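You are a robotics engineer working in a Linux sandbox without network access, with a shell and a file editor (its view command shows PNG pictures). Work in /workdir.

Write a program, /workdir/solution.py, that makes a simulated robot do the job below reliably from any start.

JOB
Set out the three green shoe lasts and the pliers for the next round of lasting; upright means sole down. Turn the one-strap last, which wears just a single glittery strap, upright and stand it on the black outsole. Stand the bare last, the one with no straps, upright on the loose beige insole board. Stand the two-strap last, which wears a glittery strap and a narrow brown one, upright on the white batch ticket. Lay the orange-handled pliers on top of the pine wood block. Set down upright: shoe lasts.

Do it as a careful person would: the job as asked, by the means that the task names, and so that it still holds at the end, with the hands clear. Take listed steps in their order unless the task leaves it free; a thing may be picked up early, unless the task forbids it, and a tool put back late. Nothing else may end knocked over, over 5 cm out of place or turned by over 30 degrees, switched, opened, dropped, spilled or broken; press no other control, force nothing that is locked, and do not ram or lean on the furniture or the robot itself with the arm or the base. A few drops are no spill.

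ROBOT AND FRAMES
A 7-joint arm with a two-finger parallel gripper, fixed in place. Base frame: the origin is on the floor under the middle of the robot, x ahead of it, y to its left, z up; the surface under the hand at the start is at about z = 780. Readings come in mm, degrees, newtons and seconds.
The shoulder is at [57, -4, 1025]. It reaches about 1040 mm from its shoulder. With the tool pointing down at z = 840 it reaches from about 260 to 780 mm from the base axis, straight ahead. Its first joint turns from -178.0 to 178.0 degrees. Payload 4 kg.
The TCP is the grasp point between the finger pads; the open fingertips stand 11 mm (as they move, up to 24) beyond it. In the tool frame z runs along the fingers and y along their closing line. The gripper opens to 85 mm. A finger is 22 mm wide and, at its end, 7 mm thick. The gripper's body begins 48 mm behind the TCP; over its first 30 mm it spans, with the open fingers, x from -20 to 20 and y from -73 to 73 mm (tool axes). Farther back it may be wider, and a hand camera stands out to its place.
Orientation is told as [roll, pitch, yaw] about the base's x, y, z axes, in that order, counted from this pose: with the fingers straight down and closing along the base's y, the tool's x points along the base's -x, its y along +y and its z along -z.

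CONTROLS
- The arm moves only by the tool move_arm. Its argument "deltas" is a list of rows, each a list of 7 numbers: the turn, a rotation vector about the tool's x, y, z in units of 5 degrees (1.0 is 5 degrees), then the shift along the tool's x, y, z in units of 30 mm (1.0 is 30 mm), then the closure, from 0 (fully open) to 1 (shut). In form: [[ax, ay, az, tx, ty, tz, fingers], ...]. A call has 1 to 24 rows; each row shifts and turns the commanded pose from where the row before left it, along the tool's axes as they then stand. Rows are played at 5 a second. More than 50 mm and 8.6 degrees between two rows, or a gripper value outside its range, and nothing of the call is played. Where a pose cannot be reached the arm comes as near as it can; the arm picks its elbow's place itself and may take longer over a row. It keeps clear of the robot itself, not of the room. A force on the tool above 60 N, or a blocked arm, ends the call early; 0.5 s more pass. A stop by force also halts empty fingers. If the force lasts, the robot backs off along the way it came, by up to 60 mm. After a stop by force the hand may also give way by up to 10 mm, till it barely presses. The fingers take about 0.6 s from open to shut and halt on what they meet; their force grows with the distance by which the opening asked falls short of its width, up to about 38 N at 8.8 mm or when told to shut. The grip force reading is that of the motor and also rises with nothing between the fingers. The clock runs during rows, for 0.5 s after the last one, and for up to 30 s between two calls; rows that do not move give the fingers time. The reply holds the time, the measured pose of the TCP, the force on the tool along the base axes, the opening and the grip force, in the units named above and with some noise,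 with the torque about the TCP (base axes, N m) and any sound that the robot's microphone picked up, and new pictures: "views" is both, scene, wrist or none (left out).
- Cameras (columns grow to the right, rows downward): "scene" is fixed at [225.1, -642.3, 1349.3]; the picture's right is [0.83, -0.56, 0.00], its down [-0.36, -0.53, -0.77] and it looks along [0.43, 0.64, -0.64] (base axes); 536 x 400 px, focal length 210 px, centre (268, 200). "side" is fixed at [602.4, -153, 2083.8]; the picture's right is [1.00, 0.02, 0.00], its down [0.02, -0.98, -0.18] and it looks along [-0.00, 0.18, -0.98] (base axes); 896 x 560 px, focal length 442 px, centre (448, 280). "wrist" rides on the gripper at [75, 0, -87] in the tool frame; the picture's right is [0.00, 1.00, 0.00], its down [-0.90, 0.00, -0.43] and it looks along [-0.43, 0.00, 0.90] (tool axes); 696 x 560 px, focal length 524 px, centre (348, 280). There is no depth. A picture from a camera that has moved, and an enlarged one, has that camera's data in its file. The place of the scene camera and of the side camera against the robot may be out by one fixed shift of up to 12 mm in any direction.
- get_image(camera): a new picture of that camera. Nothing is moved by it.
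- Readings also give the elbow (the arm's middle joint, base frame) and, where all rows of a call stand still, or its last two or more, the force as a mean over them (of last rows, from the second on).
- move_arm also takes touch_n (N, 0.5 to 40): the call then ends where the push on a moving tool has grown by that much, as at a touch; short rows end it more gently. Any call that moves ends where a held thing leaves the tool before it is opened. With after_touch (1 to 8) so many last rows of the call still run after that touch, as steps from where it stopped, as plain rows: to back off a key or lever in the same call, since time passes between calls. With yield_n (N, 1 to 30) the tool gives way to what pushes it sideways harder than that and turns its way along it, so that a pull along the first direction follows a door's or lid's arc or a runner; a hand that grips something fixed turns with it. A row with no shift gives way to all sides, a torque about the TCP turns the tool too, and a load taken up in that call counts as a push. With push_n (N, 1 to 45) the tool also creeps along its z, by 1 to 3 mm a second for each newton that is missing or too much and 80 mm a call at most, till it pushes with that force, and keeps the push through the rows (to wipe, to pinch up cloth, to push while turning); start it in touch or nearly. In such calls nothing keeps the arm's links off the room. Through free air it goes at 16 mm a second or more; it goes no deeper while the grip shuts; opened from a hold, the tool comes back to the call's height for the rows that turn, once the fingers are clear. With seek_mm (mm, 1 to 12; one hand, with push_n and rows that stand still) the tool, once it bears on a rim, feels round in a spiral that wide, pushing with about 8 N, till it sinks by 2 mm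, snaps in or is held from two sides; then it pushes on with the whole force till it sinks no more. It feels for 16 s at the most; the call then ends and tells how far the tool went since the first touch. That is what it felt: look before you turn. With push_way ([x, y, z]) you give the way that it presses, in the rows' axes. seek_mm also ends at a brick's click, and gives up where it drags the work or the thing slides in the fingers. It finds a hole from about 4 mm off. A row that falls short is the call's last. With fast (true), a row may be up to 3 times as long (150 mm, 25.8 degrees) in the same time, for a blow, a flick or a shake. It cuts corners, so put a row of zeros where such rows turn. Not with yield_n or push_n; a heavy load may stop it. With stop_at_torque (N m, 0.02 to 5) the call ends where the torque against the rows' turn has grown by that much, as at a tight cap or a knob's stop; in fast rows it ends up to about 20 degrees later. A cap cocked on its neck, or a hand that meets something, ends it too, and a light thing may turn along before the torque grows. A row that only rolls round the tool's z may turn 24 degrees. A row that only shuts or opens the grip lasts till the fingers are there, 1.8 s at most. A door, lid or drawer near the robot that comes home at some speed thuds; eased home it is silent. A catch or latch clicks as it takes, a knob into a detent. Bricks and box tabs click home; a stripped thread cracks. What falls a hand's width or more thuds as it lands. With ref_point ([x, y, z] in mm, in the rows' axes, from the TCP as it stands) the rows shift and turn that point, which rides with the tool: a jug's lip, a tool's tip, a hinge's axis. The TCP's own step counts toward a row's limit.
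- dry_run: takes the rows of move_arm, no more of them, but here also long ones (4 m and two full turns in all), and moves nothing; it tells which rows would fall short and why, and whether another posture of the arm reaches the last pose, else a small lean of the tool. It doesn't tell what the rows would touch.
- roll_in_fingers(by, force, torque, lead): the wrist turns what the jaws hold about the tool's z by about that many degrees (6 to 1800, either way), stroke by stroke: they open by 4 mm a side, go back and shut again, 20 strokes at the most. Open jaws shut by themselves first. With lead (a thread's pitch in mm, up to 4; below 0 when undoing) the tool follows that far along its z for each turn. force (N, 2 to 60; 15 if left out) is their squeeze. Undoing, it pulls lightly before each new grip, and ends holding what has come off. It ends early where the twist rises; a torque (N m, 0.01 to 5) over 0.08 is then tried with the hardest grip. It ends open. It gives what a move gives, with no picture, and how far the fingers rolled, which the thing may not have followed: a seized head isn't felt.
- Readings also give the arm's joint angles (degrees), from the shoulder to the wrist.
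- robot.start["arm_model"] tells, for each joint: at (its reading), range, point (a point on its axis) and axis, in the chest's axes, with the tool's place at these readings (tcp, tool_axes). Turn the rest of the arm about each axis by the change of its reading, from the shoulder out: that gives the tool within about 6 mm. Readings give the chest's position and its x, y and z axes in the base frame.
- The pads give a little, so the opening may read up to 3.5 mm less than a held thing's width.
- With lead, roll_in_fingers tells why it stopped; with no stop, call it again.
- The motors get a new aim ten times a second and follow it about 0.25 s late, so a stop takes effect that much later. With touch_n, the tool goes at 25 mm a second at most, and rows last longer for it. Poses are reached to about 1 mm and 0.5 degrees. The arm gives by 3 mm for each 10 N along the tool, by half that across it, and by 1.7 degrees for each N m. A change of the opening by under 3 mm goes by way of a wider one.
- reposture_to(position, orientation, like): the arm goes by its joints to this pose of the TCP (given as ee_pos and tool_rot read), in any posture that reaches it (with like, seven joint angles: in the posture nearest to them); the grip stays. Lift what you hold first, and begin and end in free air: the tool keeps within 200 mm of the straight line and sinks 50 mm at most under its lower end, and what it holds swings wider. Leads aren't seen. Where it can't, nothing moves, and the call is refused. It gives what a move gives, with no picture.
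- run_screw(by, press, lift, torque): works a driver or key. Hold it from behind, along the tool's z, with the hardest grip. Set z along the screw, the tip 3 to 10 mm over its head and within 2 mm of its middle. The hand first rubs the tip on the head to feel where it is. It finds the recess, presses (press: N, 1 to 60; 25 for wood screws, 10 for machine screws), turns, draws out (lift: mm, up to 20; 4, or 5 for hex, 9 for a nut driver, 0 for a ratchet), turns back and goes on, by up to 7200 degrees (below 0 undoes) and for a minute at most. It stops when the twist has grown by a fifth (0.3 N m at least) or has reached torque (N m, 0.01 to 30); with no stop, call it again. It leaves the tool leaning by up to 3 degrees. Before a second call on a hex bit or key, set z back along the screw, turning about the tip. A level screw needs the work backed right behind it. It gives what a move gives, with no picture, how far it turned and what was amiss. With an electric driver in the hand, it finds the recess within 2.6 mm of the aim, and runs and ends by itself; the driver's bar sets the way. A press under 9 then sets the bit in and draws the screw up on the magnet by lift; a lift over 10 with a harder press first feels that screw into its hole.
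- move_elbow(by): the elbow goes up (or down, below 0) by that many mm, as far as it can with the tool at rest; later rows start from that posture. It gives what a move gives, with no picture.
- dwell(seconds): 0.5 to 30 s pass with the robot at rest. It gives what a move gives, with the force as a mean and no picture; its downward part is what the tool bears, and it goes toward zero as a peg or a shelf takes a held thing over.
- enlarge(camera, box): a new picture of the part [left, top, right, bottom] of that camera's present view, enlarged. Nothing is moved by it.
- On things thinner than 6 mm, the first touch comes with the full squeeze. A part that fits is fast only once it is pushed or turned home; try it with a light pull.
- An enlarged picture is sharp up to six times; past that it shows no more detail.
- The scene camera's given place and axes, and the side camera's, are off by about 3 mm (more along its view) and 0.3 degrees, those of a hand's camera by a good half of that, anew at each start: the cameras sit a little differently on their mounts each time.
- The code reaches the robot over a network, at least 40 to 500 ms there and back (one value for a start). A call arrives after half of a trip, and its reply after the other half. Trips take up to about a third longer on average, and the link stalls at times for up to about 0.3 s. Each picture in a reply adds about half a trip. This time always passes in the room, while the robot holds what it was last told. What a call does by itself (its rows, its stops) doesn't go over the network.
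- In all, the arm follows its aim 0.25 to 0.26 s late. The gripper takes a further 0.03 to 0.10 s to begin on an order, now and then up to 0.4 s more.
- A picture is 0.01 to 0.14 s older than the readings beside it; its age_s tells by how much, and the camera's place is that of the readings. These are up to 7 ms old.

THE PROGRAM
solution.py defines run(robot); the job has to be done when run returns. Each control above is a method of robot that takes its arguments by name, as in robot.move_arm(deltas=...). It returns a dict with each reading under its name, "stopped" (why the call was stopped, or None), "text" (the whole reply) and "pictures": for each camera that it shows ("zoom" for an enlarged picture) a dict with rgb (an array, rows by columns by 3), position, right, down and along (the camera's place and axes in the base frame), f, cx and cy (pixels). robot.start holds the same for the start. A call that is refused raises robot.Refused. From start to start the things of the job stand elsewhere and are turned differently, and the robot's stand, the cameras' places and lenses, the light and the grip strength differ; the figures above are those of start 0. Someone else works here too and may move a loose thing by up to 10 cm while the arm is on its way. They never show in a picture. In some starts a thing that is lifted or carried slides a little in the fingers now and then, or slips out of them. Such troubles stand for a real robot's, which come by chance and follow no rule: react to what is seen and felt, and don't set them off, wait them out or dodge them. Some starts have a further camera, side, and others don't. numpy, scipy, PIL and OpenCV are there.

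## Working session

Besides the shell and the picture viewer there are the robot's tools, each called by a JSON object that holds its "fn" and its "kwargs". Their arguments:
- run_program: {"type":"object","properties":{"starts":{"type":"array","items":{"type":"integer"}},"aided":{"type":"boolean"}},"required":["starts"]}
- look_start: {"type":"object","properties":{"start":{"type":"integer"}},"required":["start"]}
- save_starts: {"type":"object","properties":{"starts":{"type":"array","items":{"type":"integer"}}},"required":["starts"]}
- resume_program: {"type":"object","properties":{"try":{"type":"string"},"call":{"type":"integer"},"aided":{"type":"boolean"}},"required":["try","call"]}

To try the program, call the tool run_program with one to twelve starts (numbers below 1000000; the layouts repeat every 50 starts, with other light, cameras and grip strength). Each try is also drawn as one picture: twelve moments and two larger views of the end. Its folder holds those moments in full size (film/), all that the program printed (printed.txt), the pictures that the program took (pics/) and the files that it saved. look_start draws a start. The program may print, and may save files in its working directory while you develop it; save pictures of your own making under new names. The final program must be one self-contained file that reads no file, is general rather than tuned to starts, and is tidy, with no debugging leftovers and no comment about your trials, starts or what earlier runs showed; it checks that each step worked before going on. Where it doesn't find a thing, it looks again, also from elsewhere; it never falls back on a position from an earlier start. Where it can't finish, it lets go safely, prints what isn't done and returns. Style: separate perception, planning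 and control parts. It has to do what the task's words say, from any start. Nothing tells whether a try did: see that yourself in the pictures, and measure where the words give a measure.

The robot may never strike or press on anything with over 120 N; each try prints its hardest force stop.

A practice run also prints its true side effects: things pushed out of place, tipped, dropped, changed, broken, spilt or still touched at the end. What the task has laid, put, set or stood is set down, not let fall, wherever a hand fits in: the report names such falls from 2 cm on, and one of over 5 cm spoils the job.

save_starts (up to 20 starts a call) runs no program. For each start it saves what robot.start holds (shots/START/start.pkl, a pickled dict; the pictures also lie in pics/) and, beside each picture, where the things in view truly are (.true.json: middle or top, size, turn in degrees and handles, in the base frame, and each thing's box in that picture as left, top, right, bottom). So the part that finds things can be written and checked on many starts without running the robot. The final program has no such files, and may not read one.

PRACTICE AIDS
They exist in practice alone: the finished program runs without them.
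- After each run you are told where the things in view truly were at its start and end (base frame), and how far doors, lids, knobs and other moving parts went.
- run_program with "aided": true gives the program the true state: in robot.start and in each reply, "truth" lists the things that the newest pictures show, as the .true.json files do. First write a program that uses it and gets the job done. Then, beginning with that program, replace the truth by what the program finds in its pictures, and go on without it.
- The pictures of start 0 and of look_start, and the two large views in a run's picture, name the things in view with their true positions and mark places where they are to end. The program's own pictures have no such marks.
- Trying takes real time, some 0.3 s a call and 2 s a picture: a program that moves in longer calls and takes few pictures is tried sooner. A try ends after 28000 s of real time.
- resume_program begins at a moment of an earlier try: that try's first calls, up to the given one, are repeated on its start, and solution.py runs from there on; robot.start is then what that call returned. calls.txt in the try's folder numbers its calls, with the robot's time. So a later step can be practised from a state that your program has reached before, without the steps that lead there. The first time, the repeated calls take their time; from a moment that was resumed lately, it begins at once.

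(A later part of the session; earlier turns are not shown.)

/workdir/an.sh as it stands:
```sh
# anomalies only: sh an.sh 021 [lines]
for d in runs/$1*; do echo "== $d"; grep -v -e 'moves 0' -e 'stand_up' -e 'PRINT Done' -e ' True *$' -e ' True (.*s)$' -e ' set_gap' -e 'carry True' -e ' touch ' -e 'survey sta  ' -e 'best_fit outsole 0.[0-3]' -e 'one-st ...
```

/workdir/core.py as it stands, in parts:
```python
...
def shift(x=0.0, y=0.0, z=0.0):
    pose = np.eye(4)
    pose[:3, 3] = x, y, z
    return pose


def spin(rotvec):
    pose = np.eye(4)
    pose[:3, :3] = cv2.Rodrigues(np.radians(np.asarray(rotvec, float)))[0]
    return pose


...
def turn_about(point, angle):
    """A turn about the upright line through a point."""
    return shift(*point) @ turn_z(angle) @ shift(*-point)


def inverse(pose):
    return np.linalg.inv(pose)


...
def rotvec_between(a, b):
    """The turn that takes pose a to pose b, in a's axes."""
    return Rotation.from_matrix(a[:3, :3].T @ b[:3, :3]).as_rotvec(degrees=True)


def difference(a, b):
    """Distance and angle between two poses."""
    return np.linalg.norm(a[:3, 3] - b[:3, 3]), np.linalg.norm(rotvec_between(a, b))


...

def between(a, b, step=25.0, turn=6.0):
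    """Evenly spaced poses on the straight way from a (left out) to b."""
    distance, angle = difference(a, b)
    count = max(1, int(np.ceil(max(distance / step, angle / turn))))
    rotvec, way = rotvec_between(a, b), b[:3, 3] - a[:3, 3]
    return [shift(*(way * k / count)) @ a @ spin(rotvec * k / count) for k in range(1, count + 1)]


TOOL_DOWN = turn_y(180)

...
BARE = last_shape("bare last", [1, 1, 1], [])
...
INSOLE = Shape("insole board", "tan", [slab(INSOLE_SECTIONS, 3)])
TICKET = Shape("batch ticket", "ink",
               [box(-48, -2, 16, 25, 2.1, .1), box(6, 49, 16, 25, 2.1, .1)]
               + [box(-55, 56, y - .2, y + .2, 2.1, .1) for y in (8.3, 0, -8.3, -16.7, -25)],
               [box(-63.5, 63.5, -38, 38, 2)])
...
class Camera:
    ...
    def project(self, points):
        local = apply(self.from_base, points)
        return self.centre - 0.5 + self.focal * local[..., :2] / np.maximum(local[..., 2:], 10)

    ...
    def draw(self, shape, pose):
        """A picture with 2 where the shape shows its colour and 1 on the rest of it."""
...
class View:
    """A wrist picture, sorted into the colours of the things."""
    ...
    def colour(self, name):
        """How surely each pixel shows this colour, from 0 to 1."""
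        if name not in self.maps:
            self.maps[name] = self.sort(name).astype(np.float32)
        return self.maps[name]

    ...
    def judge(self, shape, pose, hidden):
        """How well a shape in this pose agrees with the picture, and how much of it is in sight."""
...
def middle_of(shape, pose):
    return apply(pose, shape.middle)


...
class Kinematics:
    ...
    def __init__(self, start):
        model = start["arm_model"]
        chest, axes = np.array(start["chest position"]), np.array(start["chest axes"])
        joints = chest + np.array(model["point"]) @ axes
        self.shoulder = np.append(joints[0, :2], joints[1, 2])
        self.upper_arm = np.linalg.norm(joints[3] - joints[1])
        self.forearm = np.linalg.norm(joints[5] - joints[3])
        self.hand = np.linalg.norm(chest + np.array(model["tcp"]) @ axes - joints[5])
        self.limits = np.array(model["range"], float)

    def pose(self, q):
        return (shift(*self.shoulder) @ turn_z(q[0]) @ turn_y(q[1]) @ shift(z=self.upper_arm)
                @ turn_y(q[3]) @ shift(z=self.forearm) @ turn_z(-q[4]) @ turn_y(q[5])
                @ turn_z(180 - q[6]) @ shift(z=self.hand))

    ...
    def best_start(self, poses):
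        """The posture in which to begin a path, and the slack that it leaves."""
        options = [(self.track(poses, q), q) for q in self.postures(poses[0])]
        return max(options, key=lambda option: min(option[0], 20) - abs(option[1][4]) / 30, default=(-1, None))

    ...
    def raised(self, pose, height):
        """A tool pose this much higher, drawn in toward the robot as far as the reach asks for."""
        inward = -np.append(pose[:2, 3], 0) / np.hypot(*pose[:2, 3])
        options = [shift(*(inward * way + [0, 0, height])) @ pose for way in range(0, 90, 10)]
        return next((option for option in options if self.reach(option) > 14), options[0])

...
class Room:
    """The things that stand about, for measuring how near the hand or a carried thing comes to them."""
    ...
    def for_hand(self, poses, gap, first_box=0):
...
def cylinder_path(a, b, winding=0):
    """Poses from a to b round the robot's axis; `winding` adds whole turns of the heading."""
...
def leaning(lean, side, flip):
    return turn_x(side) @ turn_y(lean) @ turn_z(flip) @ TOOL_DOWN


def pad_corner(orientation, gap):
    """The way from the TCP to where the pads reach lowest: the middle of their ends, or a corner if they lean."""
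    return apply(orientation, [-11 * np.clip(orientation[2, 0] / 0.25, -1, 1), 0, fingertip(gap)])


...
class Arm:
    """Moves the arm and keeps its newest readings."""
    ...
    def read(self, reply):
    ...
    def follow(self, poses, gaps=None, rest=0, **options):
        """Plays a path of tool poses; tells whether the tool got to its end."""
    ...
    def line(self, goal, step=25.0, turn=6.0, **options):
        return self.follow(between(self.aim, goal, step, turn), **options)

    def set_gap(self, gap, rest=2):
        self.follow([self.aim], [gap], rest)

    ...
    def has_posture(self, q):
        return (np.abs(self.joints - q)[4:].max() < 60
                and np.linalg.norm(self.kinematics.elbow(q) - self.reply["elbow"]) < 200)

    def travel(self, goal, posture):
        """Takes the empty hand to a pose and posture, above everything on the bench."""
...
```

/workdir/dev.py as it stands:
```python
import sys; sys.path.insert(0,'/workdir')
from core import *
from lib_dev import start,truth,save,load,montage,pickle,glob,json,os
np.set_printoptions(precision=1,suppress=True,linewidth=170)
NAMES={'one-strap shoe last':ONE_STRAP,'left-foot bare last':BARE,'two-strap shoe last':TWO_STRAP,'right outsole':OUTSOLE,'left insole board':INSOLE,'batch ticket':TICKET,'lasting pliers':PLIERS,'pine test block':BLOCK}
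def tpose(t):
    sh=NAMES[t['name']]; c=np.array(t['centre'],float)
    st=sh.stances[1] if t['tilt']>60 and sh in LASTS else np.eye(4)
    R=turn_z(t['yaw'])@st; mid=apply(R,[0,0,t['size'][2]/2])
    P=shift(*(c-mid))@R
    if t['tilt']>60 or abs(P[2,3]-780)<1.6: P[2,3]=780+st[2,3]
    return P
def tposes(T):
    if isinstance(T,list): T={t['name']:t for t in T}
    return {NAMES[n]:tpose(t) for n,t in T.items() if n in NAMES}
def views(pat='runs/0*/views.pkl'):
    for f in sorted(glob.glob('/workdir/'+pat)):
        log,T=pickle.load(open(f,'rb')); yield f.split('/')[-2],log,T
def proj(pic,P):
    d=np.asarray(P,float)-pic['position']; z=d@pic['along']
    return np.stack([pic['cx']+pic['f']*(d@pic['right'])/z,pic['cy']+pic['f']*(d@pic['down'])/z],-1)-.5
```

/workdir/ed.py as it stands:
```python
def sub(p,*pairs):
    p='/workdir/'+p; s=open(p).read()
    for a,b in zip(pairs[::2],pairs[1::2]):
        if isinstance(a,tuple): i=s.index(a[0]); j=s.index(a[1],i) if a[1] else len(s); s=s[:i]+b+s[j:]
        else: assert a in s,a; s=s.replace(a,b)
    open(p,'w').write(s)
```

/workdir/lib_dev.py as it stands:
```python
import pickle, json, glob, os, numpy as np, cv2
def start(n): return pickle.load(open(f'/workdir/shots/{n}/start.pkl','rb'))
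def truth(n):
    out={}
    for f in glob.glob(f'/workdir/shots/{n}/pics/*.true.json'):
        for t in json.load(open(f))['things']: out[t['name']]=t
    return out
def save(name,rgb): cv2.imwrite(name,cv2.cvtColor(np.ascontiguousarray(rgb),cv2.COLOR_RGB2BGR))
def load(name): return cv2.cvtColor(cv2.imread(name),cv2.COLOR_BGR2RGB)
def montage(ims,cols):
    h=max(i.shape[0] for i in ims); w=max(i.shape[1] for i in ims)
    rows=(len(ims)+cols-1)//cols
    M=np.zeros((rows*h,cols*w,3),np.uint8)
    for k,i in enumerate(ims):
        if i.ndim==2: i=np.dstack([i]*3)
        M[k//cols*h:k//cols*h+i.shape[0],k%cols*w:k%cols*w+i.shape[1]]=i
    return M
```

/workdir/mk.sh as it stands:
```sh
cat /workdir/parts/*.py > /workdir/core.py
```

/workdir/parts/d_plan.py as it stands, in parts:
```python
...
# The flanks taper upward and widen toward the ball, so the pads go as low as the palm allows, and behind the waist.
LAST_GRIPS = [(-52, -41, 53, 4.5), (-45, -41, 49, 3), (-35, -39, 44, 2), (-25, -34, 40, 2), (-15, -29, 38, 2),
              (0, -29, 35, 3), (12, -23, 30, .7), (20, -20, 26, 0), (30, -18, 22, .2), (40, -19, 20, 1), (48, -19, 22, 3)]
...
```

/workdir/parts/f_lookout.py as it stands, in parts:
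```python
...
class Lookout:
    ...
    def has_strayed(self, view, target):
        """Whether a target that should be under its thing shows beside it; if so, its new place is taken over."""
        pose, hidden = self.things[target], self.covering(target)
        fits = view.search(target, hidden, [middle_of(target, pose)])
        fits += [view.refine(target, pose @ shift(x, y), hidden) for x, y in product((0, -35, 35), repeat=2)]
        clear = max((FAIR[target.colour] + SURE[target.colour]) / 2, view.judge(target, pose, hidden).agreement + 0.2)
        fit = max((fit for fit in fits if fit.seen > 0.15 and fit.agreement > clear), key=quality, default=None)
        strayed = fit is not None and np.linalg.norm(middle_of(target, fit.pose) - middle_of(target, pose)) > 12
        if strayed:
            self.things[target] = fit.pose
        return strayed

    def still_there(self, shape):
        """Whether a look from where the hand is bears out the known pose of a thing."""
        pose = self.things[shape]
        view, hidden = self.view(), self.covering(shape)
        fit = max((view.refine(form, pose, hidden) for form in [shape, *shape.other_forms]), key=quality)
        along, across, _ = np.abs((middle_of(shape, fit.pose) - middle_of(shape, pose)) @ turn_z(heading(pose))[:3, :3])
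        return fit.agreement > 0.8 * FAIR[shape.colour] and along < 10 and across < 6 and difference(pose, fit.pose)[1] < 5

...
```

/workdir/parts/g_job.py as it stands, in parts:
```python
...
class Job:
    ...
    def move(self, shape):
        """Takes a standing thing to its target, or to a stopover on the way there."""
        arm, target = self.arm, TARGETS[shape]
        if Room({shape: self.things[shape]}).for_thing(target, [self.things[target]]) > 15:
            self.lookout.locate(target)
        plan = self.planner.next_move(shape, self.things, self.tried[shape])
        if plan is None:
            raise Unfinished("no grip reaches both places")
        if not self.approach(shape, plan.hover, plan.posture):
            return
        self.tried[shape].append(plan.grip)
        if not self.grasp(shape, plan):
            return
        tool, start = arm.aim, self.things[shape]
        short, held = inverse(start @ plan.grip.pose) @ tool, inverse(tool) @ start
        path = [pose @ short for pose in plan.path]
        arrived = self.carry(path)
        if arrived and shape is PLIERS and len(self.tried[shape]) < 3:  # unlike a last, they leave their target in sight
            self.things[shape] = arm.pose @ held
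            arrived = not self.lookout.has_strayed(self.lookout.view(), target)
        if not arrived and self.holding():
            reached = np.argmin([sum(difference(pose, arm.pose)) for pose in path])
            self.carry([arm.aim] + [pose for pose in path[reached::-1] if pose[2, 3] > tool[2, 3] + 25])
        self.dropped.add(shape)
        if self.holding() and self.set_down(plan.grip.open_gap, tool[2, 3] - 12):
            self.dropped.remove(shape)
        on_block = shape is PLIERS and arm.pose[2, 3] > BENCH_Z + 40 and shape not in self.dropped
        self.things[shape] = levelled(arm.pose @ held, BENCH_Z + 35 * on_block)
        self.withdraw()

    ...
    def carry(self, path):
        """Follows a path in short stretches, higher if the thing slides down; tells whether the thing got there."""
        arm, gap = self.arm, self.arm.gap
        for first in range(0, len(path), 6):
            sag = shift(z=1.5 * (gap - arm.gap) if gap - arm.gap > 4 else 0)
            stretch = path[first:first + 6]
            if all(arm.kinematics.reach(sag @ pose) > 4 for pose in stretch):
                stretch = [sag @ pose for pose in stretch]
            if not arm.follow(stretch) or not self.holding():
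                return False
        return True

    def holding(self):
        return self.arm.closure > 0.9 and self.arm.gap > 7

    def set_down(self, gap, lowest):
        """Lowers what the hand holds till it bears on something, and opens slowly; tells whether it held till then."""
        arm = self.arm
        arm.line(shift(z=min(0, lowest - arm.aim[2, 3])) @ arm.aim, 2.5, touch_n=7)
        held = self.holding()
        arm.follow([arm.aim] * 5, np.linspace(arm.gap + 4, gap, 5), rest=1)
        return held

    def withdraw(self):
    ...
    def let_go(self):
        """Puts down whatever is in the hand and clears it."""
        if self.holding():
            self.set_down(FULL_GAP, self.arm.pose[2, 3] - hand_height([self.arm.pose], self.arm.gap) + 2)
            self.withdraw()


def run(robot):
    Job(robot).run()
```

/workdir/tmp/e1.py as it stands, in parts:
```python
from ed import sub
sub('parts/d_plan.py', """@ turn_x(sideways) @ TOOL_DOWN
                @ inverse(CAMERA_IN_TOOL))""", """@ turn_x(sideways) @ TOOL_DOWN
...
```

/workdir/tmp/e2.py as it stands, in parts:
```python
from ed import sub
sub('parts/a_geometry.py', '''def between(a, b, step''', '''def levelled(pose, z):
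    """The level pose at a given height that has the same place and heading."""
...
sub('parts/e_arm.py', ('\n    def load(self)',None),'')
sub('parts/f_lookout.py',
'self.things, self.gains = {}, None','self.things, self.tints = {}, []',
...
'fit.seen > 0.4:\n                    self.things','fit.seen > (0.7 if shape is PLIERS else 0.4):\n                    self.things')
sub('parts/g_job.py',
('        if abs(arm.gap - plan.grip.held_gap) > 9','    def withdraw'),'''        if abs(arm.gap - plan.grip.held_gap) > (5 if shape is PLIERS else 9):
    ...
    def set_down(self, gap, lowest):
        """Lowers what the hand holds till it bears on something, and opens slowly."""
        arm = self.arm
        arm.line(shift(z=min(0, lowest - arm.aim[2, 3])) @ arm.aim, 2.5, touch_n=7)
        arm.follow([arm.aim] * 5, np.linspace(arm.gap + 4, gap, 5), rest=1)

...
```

```bash
cd /workdir && time ./py tmp/p.py 'range(30)'
```

```text
 0 roll 48,0,88 c19/37 |one l20 s0 H c1  h75 |bar l-35 s0 T c2  h75 |two l-35 s0 T c2  h45 |pli l16 s-1 H c2  h61 p10 9s
 1 roll 48,0,58 c14/62 |one l20 s0 T c0  h45 |bar l12 s-14 H c7  P0.10 h75 |two l-15 s0 T c2  h45 |pli l0 s0 H c0  h45 p0 7s
 2 roll 38,0,29 c19/26 |one l20 s7 H c2  h110 |bar l12 s0 T c1  h75 |two l12 s0 T c1  h45 |pli l24 s-1 H c4  h61 p10 5s
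 3 roll 48,0,58 c14/16 |one l20 s0 H c1  h75 |bar l-35 s0 T c3  h110 |two l12 s0 T c1  h45 |pli l0 s0 H c0  h45 p0 7s
 4 roll 48,12,9 c16/37 |one l20 s0 T c1  h150 |bar l-35 s0 T c3  h110 |two l-35 s0 T c5  h45 |pli l24 s-1 H c4  h61 p10 6s
 5 roll 48,0,29 c9/16 |one l20 s0 T c1  h75 |bar l20 s0 H c1  h110 |two l-35 s0 T c2  h75 |pli l8 s0 H c1  h61 p10 10s
 6 roll 48,0,0 c73/23 |one l20 s0 T c0  h45 |bar l20 s0 T c1  h110 |two l20 s0 T c3  h75 |pli l16 s-1 H c2  h61 p10 2s
 7 roll 48,0,0 c34/64 |one l20 s0 H c1  h45 |bar VIA l-45 s0 T c4  P0.04 |bar l-25 s0 T c2  h75 |two l-15 s0 T c2  h45 |pli l16 s-1 H c1  h91 p10 9s
 8 roll 38,0,0 c58/88 |one l30 s0 T c0  h45 |bar l-35 s0 T c2  P0.15 h75 |two l-15 s0 T c3  h45 |pli VIA l0 s0 H c1  |pli l32 s-2 H c8  G0.11 h92 p30 26s
 9 roll 48,0,58 c14/35 |one l20 s0 T c1  h110 |bar l20 s0 T c1  h45 |two l12 s0 T c1  h45 |pli l16 s-1 H c3  h61 p10 6s
10 roll 48,0,58 c14/16 |one l20 s0 T c1  h110 |bar l-25 s0 H c3  h45 |two l12 s0 T c1  h45 |pli l24 s-1 H c6  G0.11 h77 p20 6s
11 roll 48,0,0 c100/57 |one l20 s0 H c1  h45 |bar l20 s0 T c0  h75 |two l20 s0 T c0  h45 |pli l24 s-1 H c2  h61 p10 5s
12 roll 48,0,29 c22/85 |one l20 s0 T c1  h150 |bar l20 s-7 H c2  h75 |two l-35 s0 T c3  h75 |pli l0 s0 T c0  h75 p0 4s
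13 roll 48,0,88 c18/35 |one l20 s0 H c1  h110 |bar l12 s20 H c10  P0.15 h75 |two l-15 s0 T c2  h45 |pli l16 s-1 H c1  h61 p10 5s
14 roll 48,0,0 c62/58 |one l20 s0 H c1  h45 |bar l12 s7 H c2  h75 |two l20 s0 T c0  h45 |pli l8 s0 T c1  h61 p10 5s
15 roll 48,0,0 c15/63 |one l48 s14 H c13  h110 |bar l-15 s0 T c2  h75 |two l-35 s0 T c2  h45 |pli l16 s-1 H c2  h61 p10 3s
16 roll 48,12,9 c16/37 |one l20 s0 T c1  P0.12 h150 |bar VIA l12 s0 T c2  |bar l-52 s0 T c5  G0.05 h75 |two l-15 s0 T c6  h110 |pli l24 s-1 H c2  h61 p10 18s
17 roll 48,0,29 c15/65 |one l20 s0 T c0  h75 |bar l-15 s0 T c3  h110 |two l-25 s0 T c6  h45 |pli l24 s-1 H c4  G0.15 h61 p10 3s
18 roll 48,12,38 c16/58 |one l20 s0 T c1  h150 |bar l-52 s0 T c8  SLIDE P-0.11 h75 |two l-15 s0 T c3  h110 |pli l24 s-1 H c4  G0.14 h61 p10 6s
19 roll 48,0,0 c57/80 |one l20 s0 T c0  h45 |bar l20 s7 T c1  P0.11 h75 |two l-35 s0 T c2  h45 |pli l8 s0 H c2  h77 p20 2s
20 roll 48,0,88 c18/41 |one l20 s0 T c1  h150 |bar VIA l-45 s0 T c5  P0.02 |bar l20 s-14 H c5  h75 |two l-15 s0 T c2  h45 |pli l16 s-1 H c2  h61 p10 6s
21 roll 48,0,0 c72/36 |one l20 s0 H c1  h45 |bar l-25 s7 T c8  h75 |two l12 s0 T c8  h45 |pli l16 s-1 H c4  h91 p10 5s
22 roll 48,0,0 c100/86 |one l20 s0 T c2  P0.08 h45 |bar l12 s7 T c2  h75 |two l-35 s7 T c8  P0.08 h110 |pli l16 s-1 H c1  h91 p10 2s
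23 roll 48,0,29 c55/21 |one l20 s0 H c1  h45 |bar l-25 s0 H c9  G-0.04 h110 |two l-25 s0 T c2  h45 |pli l16 s-1 T c1  h61 p10 3s
24 roll 48,0,0 c91/28 |one l20 s0 T c1  h110 |bar l30 s0 H c1  h75 |two l20 s0 T c4  h75 |pli l16 s-1 H c3  h91 p10 4s
25 roll 48,0,0 c49/61 |one l20 s0 T c1  h110 |bar l20 s14 T c4  h75 |two l20 s0 T c2  h45 |pli l8 s0 H c0  h45 p0 2s
26 roll 48,12,9 c16/37 |one l20 s0 T c1  P0.12 h150 |bar l40 s0 H c2  P0.12 h75 |two l-35 s0 T c2  h45 |pli l16 s-1 H c4  h126 p10 6s
27 roll 48,0,58 c13/17 |one l20 s0 T c1  h150 |bar l20 s0 T c0  h75 |two l12 s0 T c1  h45 |pli l8 s0 H c0  h61 p10 7s
28 roll 48,0,0 c99/68 |one l20 s0 T c0  P0.11 h45 |bar VIA l-35 s0 T c2  |bar l0 s7 H c8  h75 |two l20 s0 T c0  h45 |pli l16 s-1 H c2  h61 p10 5s
29 roll 48,0,29 c65/22 |one l20 s0 T c1  h110 |bar l-35 s0 T c2  h75 |two l12 s0 T c3  h110 |pli l8 s0 T c2  h75 p0 5s
real	1m45.006s
user	3m22.093s
sys	0m0.512s
```

```bash
cd /workdir && sed -n 64,72p runs/038_start108/calls.txt | cut -c1-260; echo; sed -n 97,103p runs/037_start66/calls.txt | cut -c1-260; ls -la tmp/*.pkl; cat tmp/td.py tmp/te2.py; cat exp_last.py | head -60
```

```text
64 217.1 s move_arm
65 220.8 s move_arm
66 222.8 s move_arm
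67 224.8 s move_arm
68 227.1 s move_arm
69 228.8 s move_arm
70 230.8 s move_arm
71 233.4 s move_arm
72 234.8 s move_arm

97 295.1 s move_arm
98 298.8 s move_arm
99 300.7 s move_arm
100 302.7 s move_arm
101 304.5 s move_arm
102 306.4 s move_arm
103 308.5 s move_arm
-rw-r--r-- 1 agent agent   4990118 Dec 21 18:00 tmp/avg.pkl
-rw-r--r-- 1 agent agent 371277771 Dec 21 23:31 tmp/td.pkl
-rw-r--r-- 1 agent agent     38396 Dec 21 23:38 tmp/te.pkl
# dataset for the covered-target check
from dev import *
rng=np.random.default_rng(0); D=[]
for f in sorted(glob.glob('runs/02[1-7]*/pictures.pkl')+glob.glob('runs/03[3-4]*/pictures.pkl')):
    V=pickle.load(open(f,'rb')); g=[]; T={}; seen=set()
    for n,pics,tr,gap in V:
        if not tr: continue
        v=View(pics['wrist'],gap,g); T.update(tposes(tr))
        if v.camera.place[2]<1080 or v.camera.place[2]>1260 or gap<80: continue
        for sh,tg in TARGETS.items():
            if sh not in T or tg not in T: continue
            c=v.camera.project(middle_of(tg,T[tg]))
            if abs(c[0]-348)>70 or abs(c[1]-235)>80: continue
            d=difference(T[sh],T[tg])[0]; kind='on' if d<110 else 'free'
            if (kind,sh) in seen and kind=='free': continue
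            seen.add((kind,sh)); p=dict(pics['wrist'])
            D.append(dict(run=f.split('/')[1],n=n,kind=kind,sh=sh.name,pic=p,gap=gap,g=list(g),T={s.name:P for s,P in T.items()}))
pickle.dump(D,open('tmp/td.pkl','wb'))
from collections import Counter
print(Counter((d['kind'],d['sh']) for d in D))
from dev import *
from multiprocessing import Pool
cv2.setNumThreads(1)
S={s.name:s for s in NAMES.values()}
D=pickle.load(open('tmp/td.pkl','rb'))
def one(a):
    i,k=a; d=D[i]; rng=np.random.default_rng(i*10+k); sh=S[d['sh']]; tg=TARGETS[sh]; T={S[n]:P for n,P in d['T'].items()}
    v=View(d['pic'],d['gap'],list(d['g'])); L=Lookout(None,None); L.things=dict(T); true=T[tg]
    if d['kind']=='on':
        L.things[sh]=v.refine(sh,T[sh],L.covering(sh)).pose
        if not is_on_target(sh,T): L.things[tg]=levelled(L.things[sh],780)
    else:
        P=shift(*apply(turn_z(rng.uniform(0,360)),[rng.uniform(20,100),0,0]))@true@turn_z(rng.uniform(-15,15)); L.things[tg]=P; L.things[sh]=P@shift(z=35 if sh is PLIERS else 3)
    off=(inverse(true)@L.things[sh])[:2,3]; ok=is_on_target(sh,{sh:L.things[sh],tg:true})
    s=L.has_strayed(v,tg)
    return d['run'],d['n'],d['kind'],tg.name,off.round().astype(int).tolist(),ok,s,int(difference(L.things[tg],true)[0])
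jobs=[(i,k) for i,d in enumerate(D) for k in range(1 if d['kind']=='on' else 2) if d['sh'][:3] in sys.argv[1]]
with Pool(2) as p: R=p.map(one,jobs)
for tg in (OUTSOLE,INSOLE,TICKET,BLOCK):
    r=[r for r in R if r[3]==tg.name]; print(tg.name,len(r),'false',[x[:2]+x[4:5]+x[7:] for x in r if x[5] and x[6] and x[7]>8],'\n  missed',[x[4] for x in r if not x[5] and not x[6]],'\n  rough',[(x[4],x[7]) for x in r if not x[5] and x[6] and x[7]>8])
import core
from dev import *
def run(robot):
  job=core.Job(robot); arm=job.arm; K=arm.kinematics; out=open('log.txt','w')
  def log(*a): print(*a,file=out,flush=True)
  for name in ('left-foot bare last','two-strap shoe last'):
    sh=NAMES[name]; log(name)
    def tr():
        for cam in ('wrist','scene'):
            o=robot.get_image(camera=cam); t=[t for t in o['truth'] if t['name']==name]
            if t: return t[0]
    t=tr(); P=tpose(t); home=P.copy(); itself=Room({sh:np.eye(4)}); first=True
    for lean,side,x,low in TRIALS:
        t=tr() or t; P=tpose(t); P[2,3]=780
        if t['tilt']>20: log('fell'); break
        best=None; w=np.interp(low,[28,62],[69,47])
        for flip in (180,0):
            turn=leaning(lean,side,flip); g=shift(*([x,0,low]-pad_corner(turn,w)))@turn; tool=P@g
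            hover=tool@shift(z=-45)
            s,q=K.best_start([hover,tool,shift(z=25)@tool])
            if s>6 and itself.for_hand([g],w,8)>2 and best is None and Room(without(tposes(robot.start['truth']),sh)).for_hand([tool,hover],85)>3: best=s,q,tool,hover,g
        if best is None: continue
        s,q,tool,hover,g=best
        arm.closure=0
        if first or difference(arm.aim,hover)[1]>35 or not arm.has_posture(q): arm.line(shift(z=50)@arm.aim); arm.travel(shift(z=60)@hover,q)
        first=False
        arm.line(hover,rest=2); drift=difference(arm.aim,arm.pose); arm.aim=arm.pose
        touched=not arm.line(tool,8,touch_n=4,rest=1); short=(inverse(tool)@arm.pose)[2,3]
        if touched: arm.line(arm.aim@shift(z=-1.5),rest=1)
        tool=arm.aim; g=inverse(P)@tool
        arm.set_gap(0,rest=3); g1=arm.gap; dz=arm.pose[2,3]-tool[2,3]; fz=arm.force[2]; F=arm.reply['finger_force']
        ok=arm.line(shift(z=25)@tool,6,rest=1)
        g2=arm.gap
        if ok: ok=arm.follow([shift(15,0,25)@tool,shift(-15,0,25)@tool]*10+[shift(0,0,25)@tool],rest=3)
        t=tr() or t
        log('l%d s%d x%d z%d'%(lean,side,x,low),'c%d'%itself.for_hand([g],w,6),'short %.0f'%short if touched else '','ok' if ok else 'LOST','gap %.1f %.1f %.1f'%(g1,g2,arm.gap),'F%d'%F,'tilt',t['tilt'],'d',(apply(inverse(P),t['centre'])-[0,0,25+t['size'][2]/2]).round(),'drift %.1f %.1f'%drift)
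        back=home@g
        if ok: arm.line(shift(z=25)@back); arm.line(back,5,touch_n=5)
        arm.set_gap(85); arm.line(arm.aim@shift(z=-45))
TRIALS=[(-50,0,-38,50),(-50,0,-48,50),(-45,0,-36,47),(-45,0,-44,47),(-45,14,-42,47),(-45,-7,-42,47),(-35,0,-36,43),(-35,0,-44,43),(-35,7,-38,43),(-35,-14,-38,43),(-25,0,-33,39),(-25,7,-33,39),(-25,-14,-33,39),(-15,0,-24,36),(-15,0,-32,36),(-15,20,-30,36),(0,0,-22,32),(0,0,-29,32),(12,0,-22,28),(12,14,-22,28),(20,0,-20,25)]
```

```bash
cd /workdir && cat > exp_hold.py <<'E'
import core
from dev import *
def run(robot):
    S=robot.start
    if 'arm_model' not in S:
        s0=start(8); S={**s0,**S}
    class R:
        start=S; Refused=robot.Refused
        def __getattr__(s,k): return getattr(robot,k)
    arm=core.Arm(R()); arm.closure=1.0; tool=arm.aim
    def rep(tag):
        print(tag,'t%.1f gap %.1f F%.1f'%(arm.reply['time_s'],arm.gap,arm.reply['finger_force']),arm.pose[:3,3].round(),np.round(arm.force,1),np.round(arm.torque,2))
    rep('start')
    arm.line(shift(z=12)@tool,6); arm.line(shift(z=30)@tool,rest=1); rep('up')
    for k in range(4):
        arm.read(robot.dwell(seconds=2.5)); rep('dwell')
        if arm.gap<7: return
    up=shift(z=30)@tool; mid=up[:3,3]
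    for step,turn in ((10,2.5),(30,7)):
      for k in range(3):
        ok=arm.follow(between(arm.aim,shift(0,-30,0)@turn_about(mid,-14)@up,step,turn)+between(shift(0,-30,0)@turn_about(mid,-14)@up,up,step,turn)); rep('move%d'%step)
        if not ok: return
E
cat > solution.py <<'E'
import sys; sys.path.insert(0,'/workdir')
from exp_hold import run
E
sh mk.sh
```

```text
(no output)
```

{"fn": "resume_program", "kwargs": {"try": "038_start108", "call": 66, "aided": true}}

```text
start 108: the program ran to its end; ended at 252 s after 12 calls; force stops 0; side effects: bare last is still touched; picture: runs/039_start108/film.png
truly, at the start (base frame, mm): one-strap shoe last middle [766.0, 424.0, 812.0], turned -116.0 degrees; right outsole middle [444.0, 117.0, 782.0], turned -45.0 degrees; left-foot bare last middle [319.0, 751.0, 830.0], turned 126.0 degrees; left insole board middle [138.0, 558.0, 804.0], turned -10.0 degrees; two-strap shoe last middle [579.0, 573.0, 832.0], turned 41.0 degrees; batch ticket middle [549.0, 224.0, 781.0], turned -38.0 degrees; lasting pliers middle [729.0, 69.0, 787.0], turned -45.0 degrees; pine test block middle [1020.0, 162.0, 797.0], turned 5.0 degrees
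truly, at the end (base frame, mm): one-strap shoe last middle [449.0, 118.0, 836.0], turned -45.0 degrees; right outsole middle [444.0, 117.0, 782.0], turned -45.0 degrees; left-foot bare last middle [330.0, 737.0, 830.0], turned 127.0 degrees; left insole board middle [138.0, 558.0, 804.0], turned -10.0 degrees; two-strap shoe last middle [579.0, 573.0, 832.0], turned 41.0 degrees; batch ticket middle [549.0, 224.0, 781.0], turned -38.0 degrees; lasting pliers middle [729.0, 69.0, 787.0], turned -45.0 degrees; pine test block middle [1020.0, 162.0, 797.0], turned 5.0 degrees; instep strap middle [558.0, 927.0, 781.0]; instep strap middle [509.0, 1004.0, 781.0]; curled ankle strap middle [484.0, 1128.0, 786.0]
truly, parts that move: pliers handle turns from 0 (shut) to 32 (open) degrees: 1.5 at the start, 1.5 to 1.5 on the way, 1.5 at the end; safety foot slides from 0 (shut) to 5 (open) mm: -0 at the start, -0 to -0 on the way, -0 at the end; magazine cover slides from 0 (shut) to 105 (open) mm: 0 at the start, 0 to 0 on the way, 0 at the end
start t219.9 gap 56.8 F20.9 [342. 721. 848.] [-1.5 -3.2  1.7] [ 0. -0. -0.]
up t222.5 gap 56.1 F20.0 [343. 721. 880.] [ 0.8 -0.6 -5.9] [-0.1 -0.1 -0. ]
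dwell t225.8 gap 56.1 F20.0 [343. 722. 880.] [-0.7  0.4 -4.8] [-0.1 -0.1  0. ]
dwell t229.1 gap 56.1 F20.3 [343. 722. 880.] [-0.1  0.6 -5. ] [-0.1 -0.1  0. ]
dwell t232.3 gap 56.1 F20.5 [343. 722. 880.] [-0.3  1.  -5.2] [-0.1 -0.1 -0. ]
dwell t235.6 gap 56.1 F19.8 [343. 722. 880.] [-0.9 -0.2 -5.3] [-0.1 -0.1  0. ]
move10 t239.0 gap 56.1 F20.3 [342. 720. 877.] [ 0.   1.1 -5.7] [-0.1 -0.1 -0. ]
move10 t242.2 gap 56.1 F20.0 [342. 722. 877.] [-0.4 -0.3 -7. ] [-0.1 -0.1  0. ]
move10 t246.1 gap 56.1 F19.9 [344. 721. 880.] [ 0.4  0.1 -6.3] [-0.1 -0.1  0. ]
move30 t247.8 gap 56.1 F19.3 [342. 721. 877.] [-0.2  0.2 -5.8] [-0.1 -0.1 -0. ]
move30 t249.5 gap 56.1 F18.6 [342. 720. 877.] [-0.1 -0.1 -6.6] [-0.1 -0.1  0. ]
move30 t251.9 gap 0.2 F15.6 [340. 723. 886.] [-1.5  1.7  3.9] [0.  0.1 0. ]
```

```bash
cd /workdir && python - <<'E'
s=open('exp_hold.py').read()
i=s.index('    for k in range(4):')
s=s[:i]+'''    up=shift(z=30)@tool; mid=up[:3,3]; side=shift(0,-30,0)@turn_about(mid,-14)@up
    for step,turn,n in PLAN:
      for k in range(n):
        ok=arm.follow(between(arm.aim,side,step,turn)+between(side,up,step,turn))
        print('%d:%.0f/%.0f'%(step,arm.gap,arm.reply['finger_force']),end=' ')
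        if not ok: rep('lost'); return
    rep('end')
PLAN=[(15,3.5,24),(30,7,12)]
'''
open('exp_hold.py','w').write(s)
E
```

```text
(no output)
```

{"fn": "resume_program", "kwargs": {"try": "038_start108", "call": 66}}

```text
start 108: the program ran to its end; ended at 250 s after 12 calls; force stops 0; side effects: bare last is still touched; picture: runs/040_start108/film.png
truly, at the start (base frame, mm): one-strap shoe last middle [766.0, 424.0, 812.0], turned -116.0 degrees; right outsole middle [444.0, 117.0, 782.0], turned -45.0 degrees; left-foot bare last middle [319.0, 751.0, 830.0], turned 126.0 degrees; left insole board middle [138.0, 558.0, 804.0], turned -10.0 degrees; two-strap shoe last middle [579.0, 573.0, 832.0], turned 41.0 degrees; batch ticket middle [549.0, 224.0, 781.0], turned -38.0 degrees; lasting pliers middle [729.0, 69.0, 787.0], turned -45.0 degrees; pine test block middle [1020.0, 162.0, 797.0], turned 5.0 degrees
truly, at the end (base frame, mm): one-strap shoe last middle [449.0, 118.0, 836.0], turned -45.0 degrees; left-foot bare last middle [332.0, 736.0, 830.0], turned 125.0 degrees; left insole board middle [138.0, 558.0, 804.0], turned -10.0 degrees; two-strap shoe last middle [579.0, 573.0, 832.0], turned 41.0 degrees; batch ticket middle [549.0, 224.0, 781.0], turned -38.0 degrees; lasting pliers middle [729.0, 69.0, 787.0], turned -45.0 degrees; pine test block middle [1020.0, 162.0, 797.0], turned 5.0 degrees; instep strap middle [558.0, 927.0, 781.0]; instep strap middle [509.0, 1004.0, 781.0]; curled ankle strap middle [484.0, 1128.0, 786.0]
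start t219.9 gap 56.8 F20.9 [342. 721. 848.] [-1.5 -3.2  1.7] [ 0. -0. -0.]
up t222.4 gap 56.1 F20.0 [343. 722. 880.] [ 0.7 -0.5 -5.6] [-0.1 -0.1 -0. ]
15:56/20 15:56/20 15:56/19 15:56/19 15:56/19 15:56/19 15:56/19 15:55/18 15:55/19 15:0/16 lost t249.6 gap 0.0 F15.6 [343. 723. 886.] [ 0.  -0.4  0.4] [ 0. -0. -0.]
```

```bash
cd /workdir && cat > exp_hold.py <<'E'
import core
from dev import *
def run(robot):
  S=robot.start
  if 'arm_model' not in S: S={**start(8),**S}
  class R:
        start=S; Refused=robot.Refused
        def __getattr__(s,k): return getattr(robot,k)
  arm=core.Arm(R()); K=arm.kinematics; out=open('log.txt','w')
  def log(*a): print(*a,file=out,flush=True)
  name='left-foot bare last'; sh=NAMES[name]
  def tr():
        for cam in ('wrist','scene'):
            o=robot.get_image(camera=cam); t=[t for t in o['truth'] if t['name']==name]
            if t: return t[0]
  t=tr(); home=tpose(t); home[2,3]=780; home=shift(25,-75)@home; itself=Room({sh:np.eye(4)})
  for lean,x,low in TRIALS:
        t=tr() or t; P=tpose(t); P[2,3]=780
        if t['tilt']>20: log('fell'); break
        best=None; w=np.interp(low,[20,53],[72,52])
        for flip in (180,0):
            turn=leaning(lean,0,flip); g=shift(*([x,0,low]-pad_corner(turn,w)))@turn; tool=P@g
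            hover=tool@shift(z=-45)
            s,q=K.best_start([hover,tool,shift(z=25)@tool])
            if s>5 and best is None: best=s,q,tool,hover,g
        if best is None: log(lean,x,'unreachable'); continue
        s,q,tool,hover,g=best
        arm.closure=0
        if difference(arm.aim,hover)[1]>35 or not arm.has_posture(q): arm.line(shift(z=50)@arm.aim); arm.travel(shift(z=60)@hover,q)
        arm.line(hover,rest=2); arm.aim=arm.pose
        touched=not arm.line(tool,8,touch_n=5,rest=1); short=(inverse(tool)@arm.pose)[2,3]
        tool=arm.aim; g=inverse(P)@tool
        arm.set_gap(0,rest=3); g1=arm.gap; F=arm.reply['finger_force']
        ok=arm.line(shift(z=20)@tool,6,rest=1); g2=arm.gap; tq=np.linalg.norm(arm.torque[:2]); n=0
        up=shift(z=20)@home@g; side=shift(0,-30,0)@turn_about(up[:3,3],-14)@up
        if ok: ok=arm.line(up,15)
        while ok and n<16:
            ok=arm.follow((between(up,side,30,7.1)+between(side,up,30,7.1))*2); n+=2*ok
        t=tr() or t
        log('l%d x%d z%d'%(lean,x,low),'c%d'%itself.for_hand([g],w,8),'short %.0f'%short if touched else '','ok' if ok else 'LOST %d'%n,'gap %.1f %.1f %.1f'%(g1,g2,arm.gap),'F%d'%F,'tq %.2f'%tq,'tilt',t['tilt'])
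        if ok: arm.line(shift(z=-25)@up,5,touch_n=5)
        arm.set_gap(85); arm.line(arm.aim@shift(z=-45))
TRIALS=[(-35,-39,44),(-35,-33,44),(-35,-27,44),(-35,-45,44),(-35,-39,38),(-35,-33,38),(-35,-39,44),(-25,-34,40),(-25,-28,40),(-25,-22,40),(-25,-40,40),(-25,-34,34),(-15,-29,38),(-15,-23,38),(-15,-29,32),(-45,-41,49),(-45,-35,49),(-45,-29,49),(-45,-41,43),(-52,-41,53),(-52,-35,53),(-52,-47,53),(-52,-41,46)]
E
```

```text
(no output)
```

{"fn": "resume_program", "kwargs": {"try": "038_start108", "call": 63, "aided": true}}

```text
start 108: the program ran to its end; ended at 961 s after 391 calls; force stops 0; side effects: none; picture: runs/041_start108/film.png
truly, at the start (base frame, mm): one-strap shoe last middle [766.0, 424.0, 812.0], turned -116.0 degrees; right outsole middle [444.0, 117.0, 782.0], turned -45.0 degrees; left-foot bare last middle [319.0, 751.0, 830.0], turned 126.0 degrees; left insole board middle [138.0, 558.0, 804.0], turned -10.0 degrees; two-strap shoe last middle [579.0, 573.0, 832.0], turned 41.0 degrees; batch ticket middle [549.0, 224.0, 781.0], turned -38.0 degrees; lasting pliers middle [729.0, 69.0, 787.0], turned -45.0 degrees; pine test block middle [1020.0, 162.0, 797.0], turned 5.0 degrees
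truly, at the end (base frame, mm): one-strap shoe last middle [449.0, 118.0, 836.0], turned -45.0 degrees; right outsole middle [444.0, 117.0, 782.0], turned -45.0 degrees; left-foot bare last middle [343.0, 680.0, 830.0], turned 126.0 degrees; left insole board middle [138.0, 558.0, 804.0], turned -10.0 degrees; two-strap shoe last middle [579.0, 573.0, 832.0], turned 41.0 degrees; batch ticket middle [549.0, 224.0, 781.0], turned -38.0 degrees; lasting pliers middle [729.0, 69.0, 787.0], turned -45.0 degrees; pine test block middle [1020.0, 162.0, 797.0], turned 5.0 degrees; instep strap middle [558.0, 927.0, 781.0]; instep strap middle [509.0, 1004.0, 781.0]
truly, parts that move: pliers handle turns from 0 (shut) to 32 (open) degrees: 1.5 at the start, 1.5 to 1.5 on the way, 1.5 at the end; safety foot slides from 0 (shut) to 5 (open) mm: -0 at the start, -0 to -0 on the way, -0 at the end; magazine cover slides from 0 (shut) to 105 (open) mm: 0 at the start, 0 to 0 on the way, 0 at the end
```

```bash
cd /workdir && cat runs/041_start108/log.txt
```

```text
l-35 x-39 z44 c48  ok gap 57.4 57.4 45.2 F20 tq 0.15 tilt 0
l-35 x-33 z44 c48  LOST 10 gap 57.5 57.5 0.0 F20 tq 0.10 tilt 0
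l-35 x-27 z44 c49  LOST 12 gap 57.5 44.2 0.1 F20 tq 0.04 tilt 0
l-35 x-45 z44 c48  ok gap 57.4 57.2 53.0 F20 tq 0.18 tilt 9
l-35 x-39 z38 c47 short -6 ok gap 58.0 57.8 53.0 F20 tq 0.15 tilt 10
l-35 x-33 z38 c48 short -8 ok gap 58.0 57.5 47.3 F21 tq 0.12 tilt 3
l-35 x-39 z44 c48  ok gap 58.1 58.1 57.2 F21 tq 0.15 tilt 3
l-25 x-34 z40 c47  ok gap 59.8 59.8 58.4 F20 tq 0.06 tilt 6
l-25 x-28 z40 c48  ok gap 60.8 60.8 60.0 F21 tq 0.06 tilt 3
l-25 x-22 z40 c49  LOST 0 gap 61.3 45.1 45.1 F21 tq 0.04 tilt 0
l-25 x-40 z40 c46  ok gap 59.5 59.0 58.8 F21 tq 0.13 tilt 7
l-25 x-34 z34 c46 short -8 ok gap 59.8 59.8 59.4 F20 tq 0.08 tilt 5
l-15 x-29 z38 c49  ok gap 61.1 61.4 60.5 F20 tq 0.06 tilt 10
l-15 x-23 z38 c52  LOST 4 gap 63.2 63.2 45.1 F20 tq 0.03 tilt 0
l-15 x-29 z32 c48  ok gap 62.3 62.3 61.4 F21 tq 0.05 tilt 5
l-45 x-41 z49 c51  ok gap 54.6 54.6 39.6 F20 tq 0.19 tilt 0
l-45 x-35 z49 c51  ok gap 54.2 54.2 43.3 F20 tq 0.12 tilt 0
l-45 x-29 z49 c51 short -3 LOST 0 gap 54.3 42.1 42.1 F20 tq 0.06 tilt 0
l-45 x-41 z43 c50 short -8 ok gap 54.9 52.4 41.9 F21 tq 0.03 tilt 0
l-52 x-41 z53 c52  ok gap 52.0 52.0 36.9 F20 tq 0.17 tilt 0
l-52 x-35 z53 c51  LOST 10 gap 51.2 46.2 0.0 F20 tq 0.04 tilt 0
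l-52 x-47 z53 c53  ok gap 52.0 49.6 38.5 F21 tq 0.04 tilt 0
l-52 x-41 z46 c51 short -8 ok gap 53.5 50.8 40.5 F20 tq 0.04 tilt 0
```

```bash
cd /workdir && cat > tmp/e.py <<'E'
from ed import sub
sub('parts/a_geometry.py',
('def between(a, b','TOOL_DOWN ='),
'''def blend(a, b, share):
    """The pose at this share of the straight way from a to b."""
    return shift(*((b[:3, 3] - a[:3, 3]) * share)) @ a @ spin(rotvec_between(a, b) * share)


def between(a, b, step=25.0, turn=6.0):
    """Evenly spaced poses on the straight way from a (left out) to b."""
    distance, angle = difference(a, b)
    count = max(1, int(np.ceil(max(distance / step, angle / turn))))
    return [blend(a, b, k / count) for k in range(1, count + 1)]


def eased(path, count):
    """So many poses along a path (its first left out), spaced for a gentle start and stop."""
    places = (len(path) - 1) * (1 - np.cos(np.pi * np.arange(1, count) / count)) / 2
    return [blend(path[int(place)], path[int(place) + 1], place % 1) for place in places] + path[-1:]


''')
E
./py tmp/e.py; sh mk.sh
cat > exp_hold.py <<'E'
import core
from dev import *
def run(robot):
    S=robot.start
    if 'arm_model' not in S: S={**start(8),**S}
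    class R:
        start=S; Refused=robot.Refused
        def __getattr__(s,k): return getattr(robot,k)
    arm=core.Arm(R()); arm.closure=1.0; tool=arm.aim; T=tposes(truth(8)); K=arm.kinematics
    end=T[INSOLE]@shift(z=3)@inverse(T[BARE])@tool
    first=shift(z=12)@tool; up,down=K.raised(first,100),K.raised(end,110)
    path=between(tool,first,6)+between(first,up)+cylinder_path(up,down)+between(down,shift(z=50)@end)
    back=path[::-1][1:-3]
    for k,ease in enumerate(PLAN):
        p=path if k==0 else back if k%2 else back[::-1][1:]+path[-1:]
        print('|',ease,end=': ')
        for i in range(0,len(p),6):
            s=p[i:i+6]
            ok=arm.follow(eased([arm.aim]+s,ease*len(s)) if ease>1 else s)
            print('%.1f'%arm.gap,end=' ')
            if not ok: print('lost',arm.reply['time_s']); return
PLAN=[3]*8+[1]*6
E
```

```text
(no output)
```

{"fn": "resume_program", "kwargs": {"try": "038_start108", "call": 66}}

```text
start 108: the program ran to its end; ended at 291 s after 17 calls; force stops 0; side effects: none; picture: runs/042_start108/film.png
truly, at the start (base frame, mm): one-strap shoe last middle [766.0, 424.0, 812.0], turned -116.0 degrees; right outsole middle [444.0, 117.0, 782.0], turned -45.0 degrees; left-foot bare last middle [319.0, 751.0, 830.0], turned 126.0 degrees; left insole board middle [138.0, 558.0, 804.0], turned -10.0 degrees; two-strap shoe last middle [579.0, 573.0, 832.0], turned 41.0 degrees; batch ticket middle [549.0, 224.0, 781.0], turned -38.0 degrees; lasting pliers middle [729.0, 69.0, 787.0], turned -45.0 degrees; pine test block middle [1020.0, 162.0, 797.0], turned 5.0 degrees
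truly, at the end (base frame, mm): one-strap shoe last middle [449.0, 118.0, 836.0], turned -45.0 degrees; right outsole middle [444.0, 117.0, 782.0], turned -45.0 degrees; left-foot bare last middle [124.0, 642.0, 830.0], turned 0.0 degrees; left insole board middle [138.0, 558.0, 804.0], turned -10.0 degrees; two-strap shoe last middle [579.0, 573.0, 832.0], turned 41.0 degrees; batch ticket middle [549.0, 224.0, 781.0], turned -38.0 degrees; lasting pliers middle [729.0, 69.0, 787.0], turned -45.0 degrees; pine test block middle [1020.0, 162.0, 797.0], turned 5.0 degrees
| 3: 56.1 56.1 56.1 56.2 56.2 | 3: 56.2 56.2 56.2 56.2 56.2 | 3: 56.2 55.3 55.3 55.3 55.3 | 3: 55.0 0.0 lost 291.2
```

```bash
cd /workdir && cp tmp/stub.py solution.py && cat > tmp/e.py <<'E'
from ed import sub
sub('parts/d_plan.py',
'[(-52, -41, 53, 4.5), (-45, -41, 49, 3), (-35, -39, 44, 2),','[(-52, -41, 53, 6), (-45, -41, 49, 4.5), (-35, -40, 44, 3.2),')
sub('parts/g_job.py',
('        self.dropped.add(shape)\n','        on_block ='),
'''        if self.holding():
            self.set_down(plan.grip.open_gap, tool[2, 3] - 12)
            self.dropped.discard(shape)
        else:
            self.dropped.add(shape)
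''',
'"""Follows a path in short stretches, higher if the thing slides down; tells whether the thing got there."""',
'"""Follows a path in gentle stretches, higher if the thing slides down; tells whether the thing got there."""',
'if not arm.follow(stretch) or not self.holding():','if not arm.follow(eased([arm.aim] + stretch, 3 * len(stretch))) or not self.holding():',
'and opens slowly; tells whether it held till then."""','and opens slowly."""',
'        held = self.holding()\n','',
'gap, 5), rest=1)\n        return held\n','gap, 5), rest=1)\n')
sub('parts/f_lookout.py',
('        strayed = fit is not None and','    def still_there'),
'''        if fit is None:
            return False
        distance, angle = difference(fit.pose, pose)
        strayed = distance > 12 or 8 < angle < 90
        if strayed:
            self.things[target] = fit.pose
        return strayed

''')
E
./py tmp/e.py; time ./py tmp/te2.py one,bar,two,pli | cut -c1-400; cat tmp/w2.py; sh an.sh 038_start110
```

```text
outsole 104 false [] 
  missed [[24, -2], [-13, 18], [-25, -3], [-20, -4], [36, -6], [-22, -9], [-20, 19], [18, 10]] 
  rough []
insole board 105 false [] 
  missed [[-21, -14], [21, 9], [12, 19], [21, 10]] 
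  rough []
batch ticket 104 false [] 
  missed [[41, -4], [-15, 23], [-39, 0], [41, 1], [68, 2], [-75, 13], [52, -1], [-56, 30], [18, 76], [-79, -1], [14, 22]] 
  rough []
pine block 108 false [] 
  missed [] 
  rough []
# usage: run:n:colour ... : picture + colour map
from dev import *
ims=[]
for a in sys.argv[1:]:
    r,n,col=(a.split(':')+[None])[:3]
    d=glob.glob('runs/'+r)[0]; V=pickle.load(open(d+'/pictures.pkl','rb'))
    g=[]; [View(v[1]['wrist'],v[3],g) for v in V[:8]]
    n,pics,T,gap=min(V,key=lambda v:abs(v[0]-int(n))); v=View(pics['wrist'],gap,g)
    im=np.uint8(np.clip(255*(v.rgb/255)**.8,0,255)); cv2.putText(im,str(n),(5,30),0,1,(255,255,0),2); ims.append(im)
    if col: ims.append(np.uint8(255*v.colour(col)*v.clear+60*~v.clear))
save('tmp/m.png',montage([cv2.resize(i,(400,322),interpolation=cv2.INTER_AREA) for i in ims],min(4,len(ims))))
== runs/038_start110
 43 152 survey sta ; pli err [6.  1.8 0. ] 1 (75s)
 60 203 best_fit batch ticket 0.22 seen 0.98 [583 177 780] y-45 t0 d2 
 63 211 best_fit batch ticket 0.19 seen 0.98 [582 178 780] y-45 t0 d3 
106 322 best_fit batch ticket 0.13 seen 1.00 [622 297 780] y-43 t0 d125 
158 454 END one [-2  2  4] y0 t0; bar [-5 -1  4] y-1 t0; two [8 3 0] y0 t0; pli [  2 -10  34] y-60 t0;
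real	6m37.961s
user	11m36.819s
sys	0m23.906s
```

```bash
cd /workdir && cat > tmp/k.py <<'E'
from dev import *
V=pickle.load(open('runs/038_start110/pictures.pkl','rb')); g=[]; [View(v[1]['wrist'],v[3],g) for v in V[:8]]
ims=[]
for want in (60,63,66,106):
    n,pics,tr,gap=min(V,key=lambda v:abs(v[0]-want)); v=View(pics['wrist'],gap,g); T=tposes(tr)
    if TICKET not in T: continue
    c=v.camera.project(middle_of(TICKET,T[TICKET])).astype(int); sl=np.s_[max(0,c[1]-110):c[1]+110,max(0,c[0]-110):c[0]+110]
    d=v.camera.draw(TICKET,T[TICKET]); print(n,np.percentile(v.rgb[d==1],[10,50,90],axis=0).round(),np.percentile(v.rgb[d==2],[10,50,90],axis=0).round(),v.judge(TICKET,T[TICKET],{}).agreement,np.median(v.tints,0))
    ims+= [cv2.resize(np.uint8(v.rgb[sl]),(300,300)),cv2.resize(np.uint8(255*v.colour('ink')[sl]),(300,300))]
save('tmp/m.png',montage(ims,4))
E
./py tmp/k.py
```

```text
60 [[190. 176. 166.]
 [255. 255. 246.]
 [255. 255. 252.]] [[172. 164. 153.]
 [255. 255. 249.]
 [255. 255. 253.]] 0.08860028 [1.1 1.  0.9]
63 [[241. 239. 231.]
 [255. 255. 250.]
 [255. 255. 254.]] [[174. 166. 154.]
 [255. 255. 250.]
 [255. 255. 254.]] 0.12250011 [1.1 1.  0.9]Traceback (most recent call last):
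  File "/workdir/tmp/k.py", line 8, in <module>
    d=v.camera.draw(TICKET,T[TICKET]); print(n,np.percentile(v.rgb[d==1],[10,50,90],axis=0).round(),np.percentile(v.rgb[d==2],[10,50,90],axis=0).round(),v.judge(TICKET,T[TICKET],{}).agreement,np.median(v.tints,0))
                                               ~~~~~~~~~~~~~^^^^^^^^^^^^^^^^^^^^^^^^^^^^^^^
    return _quantile_unchecked(
        a, q, axis, out, overwrite_input, method, keepdims, weights)
    return _ureduce(a,
                    func=_quantile_ureduce_func,
    ...<5 lines>...
                    overwrite_input=overwrite_input,
                    method=method)
    r = func(a, **kwargs)
    result = _quantile(arr,
                       quantiles=q,
    ...<2 lines>...
                       out=out,
                       weights=wgt)
    slices_having_nans = np.isnan(arr[-1, ...])
                                  ~~~^^^^^^^^^
IndexError: index -1 is out of bounds for axis 0 with size 0
```

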